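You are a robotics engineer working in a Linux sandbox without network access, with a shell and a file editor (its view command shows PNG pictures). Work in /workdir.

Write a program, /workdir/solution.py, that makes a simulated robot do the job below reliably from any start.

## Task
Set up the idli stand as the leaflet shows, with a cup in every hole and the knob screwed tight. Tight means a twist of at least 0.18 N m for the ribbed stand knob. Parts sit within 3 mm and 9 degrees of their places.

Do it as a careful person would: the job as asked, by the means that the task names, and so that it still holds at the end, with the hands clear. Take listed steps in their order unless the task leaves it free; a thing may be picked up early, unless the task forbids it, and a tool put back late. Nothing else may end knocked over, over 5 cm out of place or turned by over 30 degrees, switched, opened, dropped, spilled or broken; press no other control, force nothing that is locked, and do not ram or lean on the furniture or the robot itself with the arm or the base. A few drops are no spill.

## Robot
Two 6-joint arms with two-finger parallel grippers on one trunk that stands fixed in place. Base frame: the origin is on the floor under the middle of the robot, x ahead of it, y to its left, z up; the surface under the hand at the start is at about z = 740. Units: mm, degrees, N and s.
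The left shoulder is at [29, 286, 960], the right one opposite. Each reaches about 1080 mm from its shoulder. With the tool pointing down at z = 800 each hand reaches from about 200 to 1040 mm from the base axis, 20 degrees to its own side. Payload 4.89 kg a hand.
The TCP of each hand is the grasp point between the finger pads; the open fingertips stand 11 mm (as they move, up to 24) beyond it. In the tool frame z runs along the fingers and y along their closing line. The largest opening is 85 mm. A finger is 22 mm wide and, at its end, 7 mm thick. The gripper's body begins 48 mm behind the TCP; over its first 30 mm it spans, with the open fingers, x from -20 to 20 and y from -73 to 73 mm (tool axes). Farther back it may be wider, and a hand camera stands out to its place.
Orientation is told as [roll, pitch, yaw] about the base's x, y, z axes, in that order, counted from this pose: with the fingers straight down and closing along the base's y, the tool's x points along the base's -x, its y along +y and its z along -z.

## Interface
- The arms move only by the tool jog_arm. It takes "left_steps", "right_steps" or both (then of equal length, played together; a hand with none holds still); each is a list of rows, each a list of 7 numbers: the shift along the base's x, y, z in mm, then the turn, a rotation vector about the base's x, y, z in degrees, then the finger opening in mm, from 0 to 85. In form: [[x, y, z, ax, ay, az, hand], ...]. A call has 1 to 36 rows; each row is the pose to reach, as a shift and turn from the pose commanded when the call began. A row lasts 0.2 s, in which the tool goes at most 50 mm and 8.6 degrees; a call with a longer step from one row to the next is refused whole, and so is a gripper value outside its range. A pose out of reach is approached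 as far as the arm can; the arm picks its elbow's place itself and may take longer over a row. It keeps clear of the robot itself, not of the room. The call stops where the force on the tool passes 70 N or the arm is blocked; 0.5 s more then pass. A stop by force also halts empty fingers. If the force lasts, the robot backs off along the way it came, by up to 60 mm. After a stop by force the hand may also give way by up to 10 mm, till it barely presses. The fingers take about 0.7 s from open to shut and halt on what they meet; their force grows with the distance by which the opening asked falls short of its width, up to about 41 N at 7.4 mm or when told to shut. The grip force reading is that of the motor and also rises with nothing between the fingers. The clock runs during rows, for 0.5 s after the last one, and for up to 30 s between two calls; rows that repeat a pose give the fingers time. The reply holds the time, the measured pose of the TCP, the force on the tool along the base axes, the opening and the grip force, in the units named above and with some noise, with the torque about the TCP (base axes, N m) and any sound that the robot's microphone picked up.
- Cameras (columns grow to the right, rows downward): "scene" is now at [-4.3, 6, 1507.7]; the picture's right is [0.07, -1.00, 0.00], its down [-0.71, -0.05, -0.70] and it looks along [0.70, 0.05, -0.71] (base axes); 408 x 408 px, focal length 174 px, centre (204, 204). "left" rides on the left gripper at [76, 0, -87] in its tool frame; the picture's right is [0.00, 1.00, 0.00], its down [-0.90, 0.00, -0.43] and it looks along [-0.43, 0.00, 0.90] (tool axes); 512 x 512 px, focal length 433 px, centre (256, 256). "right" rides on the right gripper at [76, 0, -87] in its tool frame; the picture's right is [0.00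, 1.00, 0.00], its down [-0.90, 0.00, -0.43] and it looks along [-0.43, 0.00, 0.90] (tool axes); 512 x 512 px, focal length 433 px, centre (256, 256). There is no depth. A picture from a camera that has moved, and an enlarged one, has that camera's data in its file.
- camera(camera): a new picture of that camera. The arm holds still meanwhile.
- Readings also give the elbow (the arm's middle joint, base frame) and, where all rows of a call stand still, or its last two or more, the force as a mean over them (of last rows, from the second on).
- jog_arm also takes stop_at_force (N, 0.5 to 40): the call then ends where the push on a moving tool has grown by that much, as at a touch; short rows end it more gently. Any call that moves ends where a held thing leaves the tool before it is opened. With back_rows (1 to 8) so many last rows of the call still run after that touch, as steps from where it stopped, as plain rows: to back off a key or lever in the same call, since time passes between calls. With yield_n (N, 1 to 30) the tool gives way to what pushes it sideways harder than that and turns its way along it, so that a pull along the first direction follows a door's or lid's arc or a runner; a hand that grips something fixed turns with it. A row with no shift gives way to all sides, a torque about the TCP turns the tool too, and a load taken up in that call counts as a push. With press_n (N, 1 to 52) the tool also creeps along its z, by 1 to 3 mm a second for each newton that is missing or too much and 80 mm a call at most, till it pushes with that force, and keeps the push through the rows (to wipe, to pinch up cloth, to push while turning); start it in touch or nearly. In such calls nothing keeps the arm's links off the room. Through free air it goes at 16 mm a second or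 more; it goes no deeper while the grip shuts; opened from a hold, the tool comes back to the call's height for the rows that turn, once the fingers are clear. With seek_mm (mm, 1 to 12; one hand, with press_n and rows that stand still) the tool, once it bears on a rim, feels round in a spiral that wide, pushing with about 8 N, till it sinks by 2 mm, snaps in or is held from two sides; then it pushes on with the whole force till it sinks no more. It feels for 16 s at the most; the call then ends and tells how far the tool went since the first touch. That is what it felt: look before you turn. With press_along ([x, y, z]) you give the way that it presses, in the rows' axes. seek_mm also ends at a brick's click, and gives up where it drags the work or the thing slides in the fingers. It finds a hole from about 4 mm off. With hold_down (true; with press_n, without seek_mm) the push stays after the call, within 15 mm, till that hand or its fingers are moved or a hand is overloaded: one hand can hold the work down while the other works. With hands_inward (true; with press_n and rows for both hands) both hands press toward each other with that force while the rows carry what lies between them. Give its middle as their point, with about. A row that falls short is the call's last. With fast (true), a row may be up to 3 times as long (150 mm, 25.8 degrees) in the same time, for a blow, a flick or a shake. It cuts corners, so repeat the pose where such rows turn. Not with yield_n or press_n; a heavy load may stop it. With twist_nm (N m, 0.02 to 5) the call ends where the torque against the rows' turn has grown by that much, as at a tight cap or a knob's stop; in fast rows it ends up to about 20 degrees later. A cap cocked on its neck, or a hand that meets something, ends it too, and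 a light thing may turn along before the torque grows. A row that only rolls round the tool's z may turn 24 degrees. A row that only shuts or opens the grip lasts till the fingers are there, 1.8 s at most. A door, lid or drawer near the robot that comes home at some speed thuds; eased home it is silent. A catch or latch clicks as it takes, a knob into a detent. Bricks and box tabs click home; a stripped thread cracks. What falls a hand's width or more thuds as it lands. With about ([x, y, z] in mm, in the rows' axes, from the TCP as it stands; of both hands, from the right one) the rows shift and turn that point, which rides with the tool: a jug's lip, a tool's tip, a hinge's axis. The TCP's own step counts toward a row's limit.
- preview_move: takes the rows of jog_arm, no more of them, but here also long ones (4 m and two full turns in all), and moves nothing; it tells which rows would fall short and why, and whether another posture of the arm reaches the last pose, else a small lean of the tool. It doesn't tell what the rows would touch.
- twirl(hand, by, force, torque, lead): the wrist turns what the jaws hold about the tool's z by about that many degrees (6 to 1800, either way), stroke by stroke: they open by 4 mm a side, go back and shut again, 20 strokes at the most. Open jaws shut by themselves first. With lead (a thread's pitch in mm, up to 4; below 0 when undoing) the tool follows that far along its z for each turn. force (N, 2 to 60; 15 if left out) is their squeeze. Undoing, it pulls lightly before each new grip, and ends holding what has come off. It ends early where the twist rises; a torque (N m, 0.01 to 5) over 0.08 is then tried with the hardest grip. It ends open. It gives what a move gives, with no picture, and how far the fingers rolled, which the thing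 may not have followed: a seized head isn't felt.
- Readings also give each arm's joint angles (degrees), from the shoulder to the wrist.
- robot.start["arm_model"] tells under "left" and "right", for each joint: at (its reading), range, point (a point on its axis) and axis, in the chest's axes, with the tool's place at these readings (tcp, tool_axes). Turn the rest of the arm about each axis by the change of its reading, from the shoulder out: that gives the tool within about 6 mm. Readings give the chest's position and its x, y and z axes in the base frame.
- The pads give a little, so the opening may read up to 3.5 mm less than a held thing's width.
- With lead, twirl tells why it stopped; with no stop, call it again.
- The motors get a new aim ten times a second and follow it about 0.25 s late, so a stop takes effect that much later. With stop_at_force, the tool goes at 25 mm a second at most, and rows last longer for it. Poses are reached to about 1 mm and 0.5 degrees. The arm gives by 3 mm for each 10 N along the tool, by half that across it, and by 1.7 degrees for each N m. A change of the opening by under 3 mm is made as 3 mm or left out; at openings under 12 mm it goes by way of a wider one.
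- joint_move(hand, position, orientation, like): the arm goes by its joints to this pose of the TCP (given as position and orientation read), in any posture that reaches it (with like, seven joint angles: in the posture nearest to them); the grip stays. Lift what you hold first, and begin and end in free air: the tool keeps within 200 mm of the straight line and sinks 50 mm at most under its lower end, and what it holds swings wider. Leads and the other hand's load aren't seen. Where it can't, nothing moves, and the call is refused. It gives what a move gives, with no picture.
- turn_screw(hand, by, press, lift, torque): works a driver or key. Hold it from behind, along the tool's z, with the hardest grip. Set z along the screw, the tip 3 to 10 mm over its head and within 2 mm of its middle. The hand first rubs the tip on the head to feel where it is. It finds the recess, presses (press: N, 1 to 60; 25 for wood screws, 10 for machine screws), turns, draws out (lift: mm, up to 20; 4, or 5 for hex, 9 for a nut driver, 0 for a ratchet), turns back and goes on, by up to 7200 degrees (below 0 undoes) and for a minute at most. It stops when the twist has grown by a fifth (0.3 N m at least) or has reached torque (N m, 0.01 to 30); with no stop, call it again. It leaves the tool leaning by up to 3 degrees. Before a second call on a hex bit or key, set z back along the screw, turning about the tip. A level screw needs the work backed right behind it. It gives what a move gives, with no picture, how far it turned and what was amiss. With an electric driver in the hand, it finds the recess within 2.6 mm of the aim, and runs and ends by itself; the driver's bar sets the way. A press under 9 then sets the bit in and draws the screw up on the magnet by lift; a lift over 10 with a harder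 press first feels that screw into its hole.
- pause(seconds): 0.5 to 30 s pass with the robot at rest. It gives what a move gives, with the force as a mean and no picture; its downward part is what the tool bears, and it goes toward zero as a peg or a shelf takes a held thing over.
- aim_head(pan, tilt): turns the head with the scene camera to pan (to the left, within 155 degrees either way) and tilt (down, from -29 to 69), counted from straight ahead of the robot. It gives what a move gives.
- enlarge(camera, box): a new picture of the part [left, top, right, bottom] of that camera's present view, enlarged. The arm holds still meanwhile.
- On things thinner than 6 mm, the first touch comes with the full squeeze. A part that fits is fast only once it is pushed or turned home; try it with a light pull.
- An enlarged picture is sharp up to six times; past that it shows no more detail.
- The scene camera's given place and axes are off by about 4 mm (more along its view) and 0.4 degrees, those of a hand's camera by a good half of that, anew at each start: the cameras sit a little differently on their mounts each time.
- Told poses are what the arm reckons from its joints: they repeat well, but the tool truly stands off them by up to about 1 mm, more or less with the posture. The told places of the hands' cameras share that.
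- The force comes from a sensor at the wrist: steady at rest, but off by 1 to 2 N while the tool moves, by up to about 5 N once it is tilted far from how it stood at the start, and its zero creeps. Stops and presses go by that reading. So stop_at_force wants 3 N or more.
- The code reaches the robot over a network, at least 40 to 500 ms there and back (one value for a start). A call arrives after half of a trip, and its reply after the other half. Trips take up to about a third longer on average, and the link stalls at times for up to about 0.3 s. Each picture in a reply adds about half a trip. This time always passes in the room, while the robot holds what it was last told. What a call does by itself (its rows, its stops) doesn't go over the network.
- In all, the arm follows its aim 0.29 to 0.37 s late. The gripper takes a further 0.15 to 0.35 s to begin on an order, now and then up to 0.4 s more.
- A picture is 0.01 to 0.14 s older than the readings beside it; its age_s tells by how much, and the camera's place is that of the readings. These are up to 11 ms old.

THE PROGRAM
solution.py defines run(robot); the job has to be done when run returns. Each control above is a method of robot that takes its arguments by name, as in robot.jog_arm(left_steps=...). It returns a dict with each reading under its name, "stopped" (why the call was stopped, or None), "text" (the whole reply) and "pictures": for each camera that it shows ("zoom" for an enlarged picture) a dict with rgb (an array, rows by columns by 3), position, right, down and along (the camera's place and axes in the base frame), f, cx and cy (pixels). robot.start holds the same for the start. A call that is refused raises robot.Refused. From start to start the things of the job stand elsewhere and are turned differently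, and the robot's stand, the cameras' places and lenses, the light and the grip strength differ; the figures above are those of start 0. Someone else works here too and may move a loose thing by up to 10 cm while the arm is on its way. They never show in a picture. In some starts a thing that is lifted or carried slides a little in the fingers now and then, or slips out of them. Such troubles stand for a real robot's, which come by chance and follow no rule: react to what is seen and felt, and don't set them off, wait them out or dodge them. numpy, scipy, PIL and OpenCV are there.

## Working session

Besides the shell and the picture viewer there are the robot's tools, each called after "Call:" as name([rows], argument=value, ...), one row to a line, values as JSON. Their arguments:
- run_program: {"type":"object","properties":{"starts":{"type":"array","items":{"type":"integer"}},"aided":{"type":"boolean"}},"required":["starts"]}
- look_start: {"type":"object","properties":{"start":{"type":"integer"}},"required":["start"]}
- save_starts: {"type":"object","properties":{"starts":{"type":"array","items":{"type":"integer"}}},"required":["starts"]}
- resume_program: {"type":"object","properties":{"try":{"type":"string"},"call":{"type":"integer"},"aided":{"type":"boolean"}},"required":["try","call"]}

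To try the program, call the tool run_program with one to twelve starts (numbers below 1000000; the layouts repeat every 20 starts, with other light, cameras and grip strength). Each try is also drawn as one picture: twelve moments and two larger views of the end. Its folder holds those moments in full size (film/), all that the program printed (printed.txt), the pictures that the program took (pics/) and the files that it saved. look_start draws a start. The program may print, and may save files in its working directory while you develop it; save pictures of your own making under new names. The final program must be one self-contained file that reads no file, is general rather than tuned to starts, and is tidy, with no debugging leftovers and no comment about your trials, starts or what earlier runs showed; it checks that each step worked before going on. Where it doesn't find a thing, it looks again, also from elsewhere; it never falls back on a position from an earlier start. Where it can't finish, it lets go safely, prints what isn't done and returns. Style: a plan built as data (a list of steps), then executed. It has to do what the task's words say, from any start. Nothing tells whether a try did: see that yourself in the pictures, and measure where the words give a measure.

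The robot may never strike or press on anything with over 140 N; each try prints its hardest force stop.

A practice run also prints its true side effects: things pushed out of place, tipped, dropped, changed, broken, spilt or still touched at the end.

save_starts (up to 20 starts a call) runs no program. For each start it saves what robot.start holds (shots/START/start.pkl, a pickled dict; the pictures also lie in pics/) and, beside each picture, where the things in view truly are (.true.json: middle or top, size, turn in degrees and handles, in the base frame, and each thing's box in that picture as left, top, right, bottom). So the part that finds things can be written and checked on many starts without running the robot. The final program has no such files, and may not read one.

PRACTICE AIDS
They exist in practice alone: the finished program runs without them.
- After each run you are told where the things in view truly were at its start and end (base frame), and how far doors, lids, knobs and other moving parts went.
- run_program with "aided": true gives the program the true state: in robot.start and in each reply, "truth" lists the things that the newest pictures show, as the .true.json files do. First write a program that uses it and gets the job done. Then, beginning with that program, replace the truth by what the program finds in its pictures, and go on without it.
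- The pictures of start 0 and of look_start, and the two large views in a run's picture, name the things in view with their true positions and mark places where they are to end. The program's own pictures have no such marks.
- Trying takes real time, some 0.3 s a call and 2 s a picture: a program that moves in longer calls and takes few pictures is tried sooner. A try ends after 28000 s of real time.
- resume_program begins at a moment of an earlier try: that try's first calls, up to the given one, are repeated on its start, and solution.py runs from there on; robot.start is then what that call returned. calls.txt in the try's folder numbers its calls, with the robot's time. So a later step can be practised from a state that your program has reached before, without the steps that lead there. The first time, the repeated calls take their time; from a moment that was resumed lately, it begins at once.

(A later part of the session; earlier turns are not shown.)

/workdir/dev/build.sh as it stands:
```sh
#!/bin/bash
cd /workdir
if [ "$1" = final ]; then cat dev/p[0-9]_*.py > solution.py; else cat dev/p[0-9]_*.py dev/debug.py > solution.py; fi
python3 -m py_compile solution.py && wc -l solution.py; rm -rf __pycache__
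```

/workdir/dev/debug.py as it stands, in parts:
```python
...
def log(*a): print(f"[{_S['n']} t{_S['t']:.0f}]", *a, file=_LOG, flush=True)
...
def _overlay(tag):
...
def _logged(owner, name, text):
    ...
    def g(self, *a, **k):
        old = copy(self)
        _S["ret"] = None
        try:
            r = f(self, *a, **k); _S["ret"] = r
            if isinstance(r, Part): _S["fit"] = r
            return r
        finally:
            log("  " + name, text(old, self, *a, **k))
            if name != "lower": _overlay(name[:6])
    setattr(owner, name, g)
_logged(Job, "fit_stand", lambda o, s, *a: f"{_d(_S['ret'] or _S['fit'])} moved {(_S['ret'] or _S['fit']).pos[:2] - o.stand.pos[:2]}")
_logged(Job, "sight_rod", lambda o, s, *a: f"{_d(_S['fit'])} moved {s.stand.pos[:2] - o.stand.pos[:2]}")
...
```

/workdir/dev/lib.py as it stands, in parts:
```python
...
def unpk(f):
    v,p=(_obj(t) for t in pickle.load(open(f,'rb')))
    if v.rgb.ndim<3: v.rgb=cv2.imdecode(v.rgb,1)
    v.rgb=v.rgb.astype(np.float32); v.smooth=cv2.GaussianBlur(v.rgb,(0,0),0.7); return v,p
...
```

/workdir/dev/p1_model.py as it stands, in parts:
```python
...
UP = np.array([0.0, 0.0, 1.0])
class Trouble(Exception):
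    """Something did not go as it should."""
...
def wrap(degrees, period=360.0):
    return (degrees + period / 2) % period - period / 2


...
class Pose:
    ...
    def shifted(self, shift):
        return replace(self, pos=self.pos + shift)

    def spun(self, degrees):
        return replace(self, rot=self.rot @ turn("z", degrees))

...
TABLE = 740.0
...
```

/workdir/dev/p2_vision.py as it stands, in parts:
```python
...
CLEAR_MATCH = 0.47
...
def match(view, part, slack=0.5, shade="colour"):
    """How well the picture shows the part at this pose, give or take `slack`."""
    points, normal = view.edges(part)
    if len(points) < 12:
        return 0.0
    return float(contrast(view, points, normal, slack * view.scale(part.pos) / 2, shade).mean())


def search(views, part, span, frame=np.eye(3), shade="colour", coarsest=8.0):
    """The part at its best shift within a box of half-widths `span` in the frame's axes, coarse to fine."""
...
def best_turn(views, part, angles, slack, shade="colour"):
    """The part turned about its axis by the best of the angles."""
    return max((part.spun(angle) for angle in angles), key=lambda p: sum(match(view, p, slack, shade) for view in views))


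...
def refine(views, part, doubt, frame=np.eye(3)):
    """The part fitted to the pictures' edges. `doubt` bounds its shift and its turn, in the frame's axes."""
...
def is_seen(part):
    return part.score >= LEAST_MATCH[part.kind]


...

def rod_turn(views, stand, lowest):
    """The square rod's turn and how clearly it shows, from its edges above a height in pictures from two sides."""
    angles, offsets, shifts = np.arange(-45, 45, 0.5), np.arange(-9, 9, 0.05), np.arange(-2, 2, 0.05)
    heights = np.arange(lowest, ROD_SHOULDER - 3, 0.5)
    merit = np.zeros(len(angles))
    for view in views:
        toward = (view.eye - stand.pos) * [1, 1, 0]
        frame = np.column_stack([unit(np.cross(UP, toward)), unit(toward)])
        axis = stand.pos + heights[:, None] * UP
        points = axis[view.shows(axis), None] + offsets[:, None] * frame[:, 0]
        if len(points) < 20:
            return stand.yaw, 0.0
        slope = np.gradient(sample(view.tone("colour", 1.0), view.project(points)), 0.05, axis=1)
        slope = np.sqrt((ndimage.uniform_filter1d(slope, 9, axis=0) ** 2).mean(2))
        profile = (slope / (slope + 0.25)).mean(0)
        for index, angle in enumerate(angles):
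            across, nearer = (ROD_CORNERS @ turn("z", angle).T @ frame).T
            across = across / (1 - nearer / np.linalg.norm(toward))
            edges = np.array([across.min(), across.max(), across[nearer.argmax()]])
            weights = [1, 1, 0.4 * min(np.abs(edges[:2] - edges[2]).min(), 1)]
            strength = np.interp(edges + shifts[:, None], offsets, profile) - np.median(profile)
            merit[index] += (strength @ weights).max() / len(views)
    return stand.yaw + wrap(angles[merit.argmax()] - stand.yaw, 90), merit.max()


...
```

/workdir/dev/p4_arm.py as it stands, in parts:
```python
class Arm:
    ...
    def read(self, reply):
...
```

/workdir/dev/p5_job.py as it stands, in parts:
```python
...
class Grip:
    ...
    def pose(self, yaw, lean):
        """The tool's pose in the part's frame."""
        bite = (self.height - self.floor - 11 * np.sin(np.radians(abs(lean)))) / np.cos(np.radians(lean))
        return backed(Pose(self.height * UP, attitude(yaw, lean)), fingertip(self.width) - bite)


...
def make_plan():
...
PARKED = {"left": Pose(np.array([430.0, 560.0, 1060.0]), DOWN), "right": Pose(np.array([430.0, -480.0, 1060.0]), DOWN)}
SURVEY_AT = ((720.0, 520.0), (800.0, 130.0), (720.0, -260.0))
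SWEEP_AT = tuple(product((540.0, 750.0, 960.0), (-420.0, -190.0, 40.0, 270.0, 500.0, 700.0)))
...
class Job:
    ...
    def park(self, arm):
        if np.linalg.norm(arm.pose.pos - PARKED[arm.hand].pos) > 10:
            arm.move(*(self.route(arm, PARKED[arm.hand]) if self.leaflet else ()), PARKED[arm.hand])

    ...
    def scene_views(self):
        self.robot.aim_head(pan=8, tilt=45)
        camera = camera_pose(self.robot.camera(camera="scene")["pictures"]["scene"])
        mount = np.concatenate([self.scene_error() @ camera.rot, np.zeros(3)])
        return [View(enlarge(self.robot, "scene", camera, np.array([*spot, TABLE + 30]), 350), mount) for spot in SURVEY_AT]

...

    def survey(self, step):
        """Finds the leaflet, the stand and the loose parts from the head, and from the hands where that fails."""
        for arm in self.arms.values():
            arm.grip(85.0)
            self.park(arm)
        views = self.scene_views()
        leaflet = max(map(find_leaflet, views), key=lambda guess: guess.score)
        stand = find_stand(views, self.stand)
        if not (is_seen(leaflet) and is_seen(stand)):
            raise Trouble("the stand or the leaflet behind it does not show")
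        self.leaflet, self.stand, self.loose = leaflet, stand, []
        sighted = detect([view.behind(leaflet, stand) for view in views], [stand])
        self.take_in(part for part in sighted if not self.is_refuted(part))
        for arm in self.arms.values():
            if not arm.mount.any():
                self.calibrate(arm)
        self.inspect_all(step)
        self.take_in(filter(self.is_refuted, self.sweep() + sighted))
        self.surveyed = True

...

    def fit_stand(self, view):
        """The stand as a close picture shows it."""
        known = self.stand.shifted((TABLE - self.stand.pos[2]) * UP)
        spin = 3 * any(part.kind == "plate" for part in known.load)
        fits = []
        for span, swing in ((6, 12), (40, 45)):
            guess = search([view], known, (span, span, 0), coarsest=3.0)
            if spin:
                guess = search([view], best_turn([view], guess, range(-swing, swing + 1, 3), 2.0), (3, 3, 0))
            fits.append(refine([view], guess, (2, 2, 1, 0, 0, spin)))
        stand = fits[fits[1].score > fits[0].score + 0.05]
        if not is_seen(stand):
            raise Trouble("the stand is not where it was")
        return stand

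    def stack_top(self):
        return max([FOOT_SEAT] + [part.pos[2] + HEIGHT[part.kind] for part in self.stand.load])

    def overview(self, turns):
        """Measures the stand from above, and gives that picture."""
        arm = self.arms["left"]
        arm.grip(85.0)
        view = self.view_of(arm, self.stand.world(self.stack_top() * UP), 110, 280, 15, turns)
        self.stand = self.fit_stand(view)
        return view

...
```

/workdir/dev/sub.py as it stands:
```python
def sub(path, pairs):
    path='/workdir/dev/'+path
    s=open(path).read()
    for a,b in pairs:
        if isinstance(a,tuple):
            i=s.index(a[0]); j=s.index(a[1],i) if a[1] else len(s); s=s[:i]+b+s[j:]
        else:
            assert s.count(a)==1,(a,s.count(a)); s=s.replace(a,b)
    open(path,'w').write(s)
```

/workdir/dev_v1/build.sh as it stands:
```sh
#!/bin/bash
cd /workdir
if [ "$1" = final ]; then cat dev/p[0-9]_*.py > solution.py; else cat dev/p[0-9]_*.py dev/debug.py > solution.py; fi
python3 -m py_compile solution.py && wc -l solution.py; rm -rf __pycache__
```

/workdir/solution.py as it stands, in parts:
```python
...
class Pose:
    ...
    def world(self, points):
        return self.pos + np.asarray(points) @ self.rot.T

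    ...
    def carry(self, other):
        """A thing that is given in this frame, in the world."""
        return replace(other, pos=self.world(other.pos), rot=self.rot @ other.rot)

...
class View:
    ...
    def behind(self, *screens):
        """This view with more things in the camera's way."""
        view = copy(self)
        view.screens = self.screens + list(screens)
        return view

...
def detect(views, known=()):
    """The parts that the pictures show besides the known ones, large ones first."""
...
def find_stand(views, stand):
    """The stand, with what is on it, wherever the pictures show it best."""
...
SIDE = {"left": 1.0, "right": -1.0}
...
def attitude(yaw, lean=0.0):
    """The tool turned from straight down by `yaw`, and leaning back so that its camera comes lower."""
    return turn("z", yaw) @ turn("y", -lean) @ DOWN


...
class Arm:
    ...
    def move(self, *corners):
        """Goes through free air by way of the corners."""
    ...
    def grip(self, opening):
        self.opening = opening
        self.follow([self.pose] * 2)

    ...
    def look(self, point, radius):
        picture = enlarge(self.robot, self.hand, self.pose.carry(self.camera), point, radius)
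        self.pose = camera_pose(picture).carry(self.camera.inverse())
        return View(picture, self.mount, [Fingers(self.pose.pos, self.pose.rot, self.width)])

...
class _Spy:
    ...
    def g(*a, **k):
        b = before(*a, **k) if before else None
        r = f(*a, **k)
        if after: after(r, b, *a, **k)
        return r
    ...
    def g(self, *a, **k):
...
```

```bash
cd /workdir; cat > /tmp/e.py <<'EOF'
exec(open('dev/sub.py').read())
sub('p2_vision.py',[
('''def rod_turn(''','''def fit_stand(view, stand):
    """The stand fitted to a close picture. Seen from one side a small turn looks much like a shift, so several
    turns are tried, each at its best shift."""
    spin = 3 * any(part.kind == "plate" for part in stand.load)
    fits = []
    for span, swing in ((0, 0), (40, 45)):
        guess = search([view], stand, (span, span, 0), coarsest=3.0)
        if spin:
            guess = best_turn([view], guess, range(-swing, swing + 1, 3), 2.0)
        guesses = [search([view], guess.spun(angle), (6, 6, 0)) for angle in range(-2 * spin, 2 * spin + 1, 2)]
        fits.append(refine([view], max(guesses, key=lambda guess: match(view, guess, 1.0)), (2, 2, 1, 0, 0, spin)))
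        if fits[0].score > CLEAR_MATCH:
            break
    return fits[-1] if fits[-1].score > fits[0].score + 0.05 else fits[0]


def rod_turn('''),
])
sub('p5_job.py',[
(('    def fit_stand(self, view):','    def stack_top('),'''    def stand_in(self, view):
        """The stand as a close picture shows it."""
        stand = fit_stand(view, self.stand.shifted((TABLE - self.stand.pos[2]) * UP))
        if not is_seen(stand):
            raise Trouble("the stand is not where it was")
        return stand

'''),
])
s=open('dev/p5_job.py').read().replace('self.fit_stand(','self.stand_in('); open('dev/p5_job.py','w').write(s)
s=open('dev/debug.py').read().replace('_logged(Job, "fit_stand"','_logged(Job, "stand_in"').replace('_overlay(name[:6])','_overlay({"stand_in": "fit_st"}.get(name, name[:6]))').replace('log("  " + name, text','log("  " + name.replace("stand_in", "fit_stand"), text'); open('dev/debug.py','w').write(s)
EOF
python3 /tmp/e.py; cat > dev/t15.py <<'EOF'
import sys; sys.path.insert(0,'dev')
from lib import *
from multiprocessing import Pool
def one(f):
    v,p=unpk(f); t=time.process_time(); rng=np.random.default_rng(hash(f)%1000)
    k=p.shifted([*rng.normal(0,1,2),740-p.pos[2]]).spun(rng.normal(0,1)*any(q.kind=='plate' for q in p.load))
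    q=fit_stand(v,k); return f,refine([v],p,(2,2,1,0,0,0)).score,q.score,q.pos-p.pos,wrap(q.yaw-p.yaw),time.process_time()-t
fs=sorted(glob.glob('runs/016*/*fit_st.pkl'))
with Pool(2) as P: R=P.map(one,fs)
print(len(R),np.mean([r[-1] for r in R]),np.sort([r[2] for r in R])[:8])
for r in R:
    if abs(r[1]-r[2])>.025 or np.linalg.norm(r[3][:2])>1.0 or abs(r[4])>1: print(r[0][5:],round(r[1],2),round(r[2],2),r[3],round(r[4],1))
EOF
OMP_NUM_THREADS=1 python3 dev/t15.py
```

```text
306 1.8215770428790847 [0.26 0.28 0.29 0.3  0.3  0.3  0.31 0.31]
016_start24/o307_fit_st.pkl 0.39 0.35 [ 0.17 -0.72  0.47] 0.9
016_start24/o373_fit_st.pkl 0.35 0.33 [-0.22  0.29 -0.  ] 0.5
016_start24/o469_fit_st.pkl 0.39 0.36 [-0.16 -0.36  0.18] -0.3
016_start28/o337_fit_st.pkl 0.39 0.35 [ 0.97  0.16 -0.66] 0.5
016_start28/o358_fit_st.pkl 0.38 0.33 [-0.88  0.18  0.22] 0.8
016_start28/o485_fit_st.pkl 0.36 0.38 [ 1.04 -0.62 -0.63] 0.8
016_start29/o314_fit_st.pkl 0.4 0.34 [-0.39  0.56  0.34] 0.4
016_start30/o290_fit_st.pkl 0.41 0.38 [ 0.68  0.06 -0.42] 0.5
016_start33/o344_fit_st.pkl 0.38 0.35 [ 0.2  -0.33  0.38] 1.1
016_start33/o451_fit_st.pkl 0.36 0.45 [ 0.59 -0.52  0.3 ] -0.9
016_start33/o490_fit_st.pkl 0.29 0.35 [0.2  0.95 0.38] 0.9
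016_start33/o503_fit_st.pkl 0.36 0.36 [ 0.73 -0.63 -0.49] 1.6
016_start34/o342_fit_st.pkl 0.37 0.34 [-0.25 -0.17  0.54] 0.1
016_start34/o559_fit_st.pkl 0.31 0.34 [-0.07 -1.03 -0.15] -1.0
016_start36/o486_fit_st.pkl 0.43 0.4 [0.76 0.07 0.08] -1.0
016_start36/o550_fit_st.pkl 0.34 0.34 [-0.08 -0.61  0.24] -1.1
016_start37/o232_fit_st.pkl 0.35 0.37 [ 0.97 -0.36 -0.37] 1.0
016_start37/o254_fit_st.pkl 0.45 0.42 [-0.48 -0.17  0.65] -0.5
016_start37/o499_fit_st.pkl 0.21 0.29 [-1.35  1.84 -0.07] -2.8
016_start38/o149_fit_st.pkl 0.42 0.38 [-0.55 -0.27  0.25] 0.3
016_start38/o202_fit_st.pkl 0.37 0.36 [ 1.02 -0.8  -1.24] 0.1
016_start38/o274_fit_st.pkl 0.39 0.34 [-0.21  0.34  0.19] -0.3
016_start38/o293_fit_st.pkl 0.4 0.37 [ 0.03 -0.05  0.15] 0.1
016_start38/o313_fit_st.pkl 0.3 0.26 [ 0.02 -0.2   0.51] 1.2
016_start38/o411_fit_st.pkl 0.31 0.3 [0.08 0.26 0.27] 1.1
016_start38/o472_fit_st.pkl 0.35 0.33 [-0.31 -0.42 -0.12] 1.3
016_start39/o415_fit_st.pkl 0.43 0.34 [-0.56  0.5  -0.15] 0.7
016_start39/o518_fit_st.pkl 0.28 0.3 [-0.1  -1.57 -0.11] -1.7
```

```bash
cd /workdir; cat > /tmp/e.py <<'EOF'
exec(open('dev/sub.py').read())
sub('p2_vision.py',[
(('def fit_stand(','def rod_turn('),'''def fit_stand(view, stand):
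    """The stand fitted to a close picture. Seen from one side a small turn looks much like a shift, so the turn is
    varied in ever finer steps, each time with the best shift."""
    spin = 3 * any(part.kind == "plate" for part in stand.load)

    def fitted(guess, span):
        return refine([view], search([view], guess, (span, span, 0)), (2, 2, 1, 0, 0, spin))

    found = fitted(stand, 6)
    if found.score < CLEAR_MATCH:
        guess = search([view], stand, (40, 40, 0), coarsest=3.0)
        other = fitted(best_turn([view], guess, range(-45, 45, 3), 2.0) if spin else guess, 6)
        found = other if other.score > found.score + 0.05 else found
    for step in (4, 2, 1):
        if spin and found.score < CLEAR_MATCH:
            found = max(found, *(fitted(found.spun(angle), step + 1) for angle in (-step, step)), key=lambda p: p.score)
    return found


'''),
])
EOF
python3 /tmp/e.py; OMP_NUM_THREADS=1 python3 dev/t15.py
```

```text
306 1.6748368773888893 [0.29 0.31 0.31 0.32 0.32 0.32 0.32 0.32]
016_start24/o456_fit_st.pkl 0.36 0.38 [-0.2   0.16 -0.06] 0.3
016_start28/o485_fit_st.pkl 0.36 0.38 [ 0.97 -0.56 -0.89] 0.5
016_start29/o438_fit_st.pkl 0.36 0.37 [-0.34 -0.07 -0.29] 1.4
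016_start29/o457_fit_st.pkl 0.32 0.35 [-0.42 -0.04 -0.38] 0.6
016_start32/o538_fit_st.pkl 0.28 0.31 [ 0.43 -0.09 -0.56] -1.4
016_start33/o411_fit_st.pkl 0.37 0.42 [ 0.82 -0.21 -1.44] 0.6
016_start33/o451_fit_st.pkl 0.36 0.45 [ 0.59 -0.53  0.31] -0.9
016_start33/o490_fit_st.pkl 0.29 0.35 [0.61 0.41 0.39] 1.7
016_start34/o342_fit_st.pkl 0.37 0.34 [-0.28 -0.16  0.57] 0.1
016_start34/o559_fit_st.pkl 0.31 0.32 [-1.19 -0.8   0.35] -1.4
016_start37/o232_fit_st.pkl 0.35 0.37 [ 0.96 -0.38 -0.34] 1.0
016_start37/o472_fit_st.pkl 0.38 0.38 [ 0.12 -0.44  0.11] -1.0
016_start37/o499_fit_st.pkl 0.21 0.39 [-1.77  2.21  0.2 ] -3.5
016_start38/o313_fit_st.pkl 0.3 0.36 [ 0.69 -0.05 -1.41] 0.8
016_start39/o518_fit_st.pkl 0.28 0.32 [ 0.11 -0.9  -0.14] -1.1
```

```bash
cd /workdir; cat > /tmp/e.py <<'EOF'
exec(open('dev/sub.py').read())
sub('p5_job.py',[
('''SURVEY_AT = (''','''LOOKOUT = {hand: Pose(np.array([480.0, 120.0 + 100.0 * side, 1120.0]), attitude(-10 * side, 22)) for hand, side in SIDE.items()}
SURVEY_AT = ('''),
(('    def survey(self, step):','        self.leaflet, self.stand, self.loose = leaflet'),'''    def far_views(self):
        """Pictures of the table from afar: the head's, then on request those of each hand held high."""
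        views = self.scene_views()
        yield views
        for arm in self.arms.values():
            arm.move(LOOKOUT[arm.hand])
            views = [*views, arm.look(arm.pose.carry(arm.camera).world(500 * UP), 500)]
            arm.move(PARKED[arm.hand])
            yield views

    def survey(self, step):
        """Finds the leaflet, the stand and the loose parts from the head, and from the hands where that fails."""
        for arm in self.arms.values():
            arm.grip(85.0)
            self.park(arm)
        for views in self.far_views():
            leaflet = max(map(find_leaflet, views), key=lambda guess: guess.score)
            stand = find_stand(views, self.stand)
            if is_seen(leaflet) and is_seen(stand):
                break
        else:
            raise Trouble("the stand or the leaflet behind it does not show")
'''),
])
EOF
python3 /tmp/e.py; dev/build.sh; cat >> solution.py <<'EOF'
def run(robot):
    job = Job(_Spy(robot), make_plan())
    for arm in job.arms.values(): job.park(arm)
    for i, views in enumerate(job.far_views()):
        vs = views[-1:] if i else views
        l = max(map(find_leaflet, vs), key=lambda g: g.score); s = find_stand(vs, job.stand)
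        print(i, "leaflet", l.pos, round(l.yaw), round(l.score, 2), "stand", s.pos, round(s.score, 2), len(detect([v.behind(l, s) for v in vs], [s])))
EOF
```

```text
1642 solution.py
```

Call:
run_program(starts=[4,16])

```text
start 4: the program ran to its end; ended at 24 s after 13 calls; force stops 0; side effects: none; picture: runs/017_start4/film.png
truly, at the start (base frame, mm): idli stand foot middle [623.0, 114.0, 821.0], turned 174.0 degrees; black spacer middle [649.0, 501.0, 756.0], turned -49.0 degrees; four-hole steamer plate middle [521.0, 485.0, 755.0], turned -90.0 degrees; idli cup middle [470.0, -51.0, 757.0], turned -86.0 degrees; idli cup middle [476.0, -137.0, 757.0], turned -86.0 degrees; idli cup middle [483.0, -223.0, 757.0], turned -86.0 degrees; idli cup middle [489.0, -309.0, 757.0], turned -86.0 degrees; black spacer middle [691.0, 443.0, 756.0], turned 91.0 degrees; four-hole steamer plate middle [521.0, 301.0, 755.0], turned -90.0 degrees; idli cup middle [556.0, -45.0, 757.0], turned -86.0 degrees; idli cup middle [580.0, -168.0, 757.0], turned -180.0 degrees; idli cup middle [763.0, -119.0, 753.0], turned 46.0 degrees; idli cup middle [575.0, -302.0, 757.0], turned -86.0 degrees; black spacer middle [833.0, 476.0, 752.0], turned -169.0 degrees; four-hole steamer plate middle [705.0, 301.0, 755.0], turned -90.0 degrees; idli cup middle [669.0, -41.0, 757.0], turned 86.0 degrees
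truly, at the end (base frame, mm): idli stand foot middle [623.0, 114.0, 821.0], turned 174.0 degrees; black spacer middle [649.0, 501.0, 756.0], turned -49.0 degrees; four-hole steamer plate middle [521.0, 485.0, 755.0], turned -90.0 degrees; idli cup middle [470.0, -51.0, 757.0], turned -86.0 degrees; idli cup middle [476.0, -137.0, 757.0], turned -86.0 degrees; idli cup middle [483.0, -223.0, 757.0], turned -86.0 degrees; idli cup middle [489.0, -309.0, 757.0], turned -86.0 degrees; black spacer middle [691.0, 443.0, 756.0], turned 91.0 degrees; four-hole steamer plate middle [521.0, 301.0, 755.0], turned -90.0 degrees; idli cup middle [556.0, -45.0, 757.0], turned -86.0 degrees; idli cup middle [580.0, -168.0, 757.0], turned -180.0 degrees; idli cup middle [763.0, -119.0, 753.0], turned 46.0 degrees; idli cup middle [575.0, -302.0, 757.0], turned -86.0 degrees; black spacer middle [833.0, 476.0, 752.0], turned -169.0 degrees; four-hole steamer plate middle [705.0, 301.0, 755.0], turned -90.0 degrees; idli cup middle [669.0, -41.0, 757.0], turned 86.0 degrees
0 leaflet [820.8 102.4 742. ] 0 0.8 stand [621.9 108.1 740. ] 0.52 19
1 leaflet [820.8 102.4 742. ] 0 0.78 stand [623.6 111.  740. ] 0.54 7
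2 leaflet [823.2 106.4 742. ] 1 0.78 stand [625.4 112.5 740. ] 0.51 8

start 16: the program ran to its end; ended at 30 s after 13 calls; force stops 0; side effects: none; picture: runs/017_start16/film.png
truly, at the start (base frame, mm): idli stand foot middle [731.0, 222.0, 821.0], turned -29.0 degrees; four-hole steamer plate middle [589.0, 608.0, 755.0], turned 9.0 degrees; idli cup middle [552.0, 52.0, 757.0], turned -90.0 degrees; idli cup middle [552.0, -34.0, 757.0], turned -90.0 degrees; idli cup middle [552.0, -120.0, 757.0], turned -90.0 degrees; idli cup middle [552.0, -206.0, 757.0], turned -90.0 degrees; black spacer middle [765.0, 531.0, 756.0], turned 103.0 degrees; four-hole steamer plate middle [565.0, 418.0, 755.0], turned -88.0 degrees; idli cup middle [638.0, 52.0, 757.0], turned -90.0 degrees; idli cup middle [745.0, -112.0, 757.0], turned 61.0 degrees; idli cup middle [818.0, 10.0, 753.0], turned -75.0 degrees; idli cup middle [638.0, -206.0, 757.0], turned -90.0 degrees; four-hole steamer plate middle [749.0, 426.0, 755.0], turned -88.0 degrees; idli cup middle [724.0, 52.0, 757.0], turned -90.0 degrees; idli cup middle [624.0, -37.0, 757.0], turned -72.0 degrees; idli cup middle [842.0, -141.0, 753.0], turned -64.0 degrees
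truly, at the end (base frame, mm): idli stand foot middle [731.0, 222.0, 821.0], turned -29.0 degrees; four-hole steamer plate middle [589.0, 608.0, 755.0], turned 9.0 degrees; idli cup middle [552.0, 52.0, 757.0], turned -90.0 degrees; idli cup middle [552.0, -34.0, 757.0], turned -90.0 degrees; idli cup middle [552.0, -120.0, 757.0], turned -90.0 degrees; idli cup middle [552.0, -206.0, 757.0], turned -90.0 degrees; black spacer middle [765.0, 531.0, 756.0], turned 103.0 degrees; four-hole steamer plate middle [565.0, 418.0, 755.0], turned -88.0 degrees; idli cup middle [638.0, 52.0, 757.0], turned -90.0 degrees; idli cup middle [745.0, -112.0, 757.0], turned 61.0 degrees; idli cup middle [818.0, 10.0, 753.0], turned -75.0 degrees; idli cup middle [638.0, -206.0, 757.0], turned -90.0 degrees; four-hole steamer plate middle [749.0, 426.0, 755.0], turned -88.0 degrees; idli cup middle [724.0, 52.0, 757.0], turned -90.0 degrees; idli cup middle [624.0, -37.0, 757.0], turned -72.0 degrees; idli cup middle [842.0, -141.0, 753.0], turned -64.0 degrees
0 leaflet [878.2 155.4 742. ] 1 0.77 stand [729.1 214.5 740. ] 0.49 19
1 leaflet [877.8 163.2 742. ] 0 0.71 stand [731.3 222.8 740. ] 0.49 11
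2 leaflet [873.7 160.8 742. ] 0 0.7 stand [729.2 217.2 740. ] 0.47 13
```

```bash
cd /workdir; dev/build.sh; cat > dev/rep.sh <<'EOF'
#!/bin/bash
cd /workdir
for d in runs/$1_*; do echo "== $d $(tail -1 $d/log.txt)"; grep -B2 TROUBLE $d/log.txt | sed 's/; the commanded pose is now the measured one//' | cut -c1-150; grep press $d/log.txt | awk '{printf "%s ", $NF}'; echo; done
EOF
chmod +x dev/rep.sh
```

```text
1642 solution.py
```

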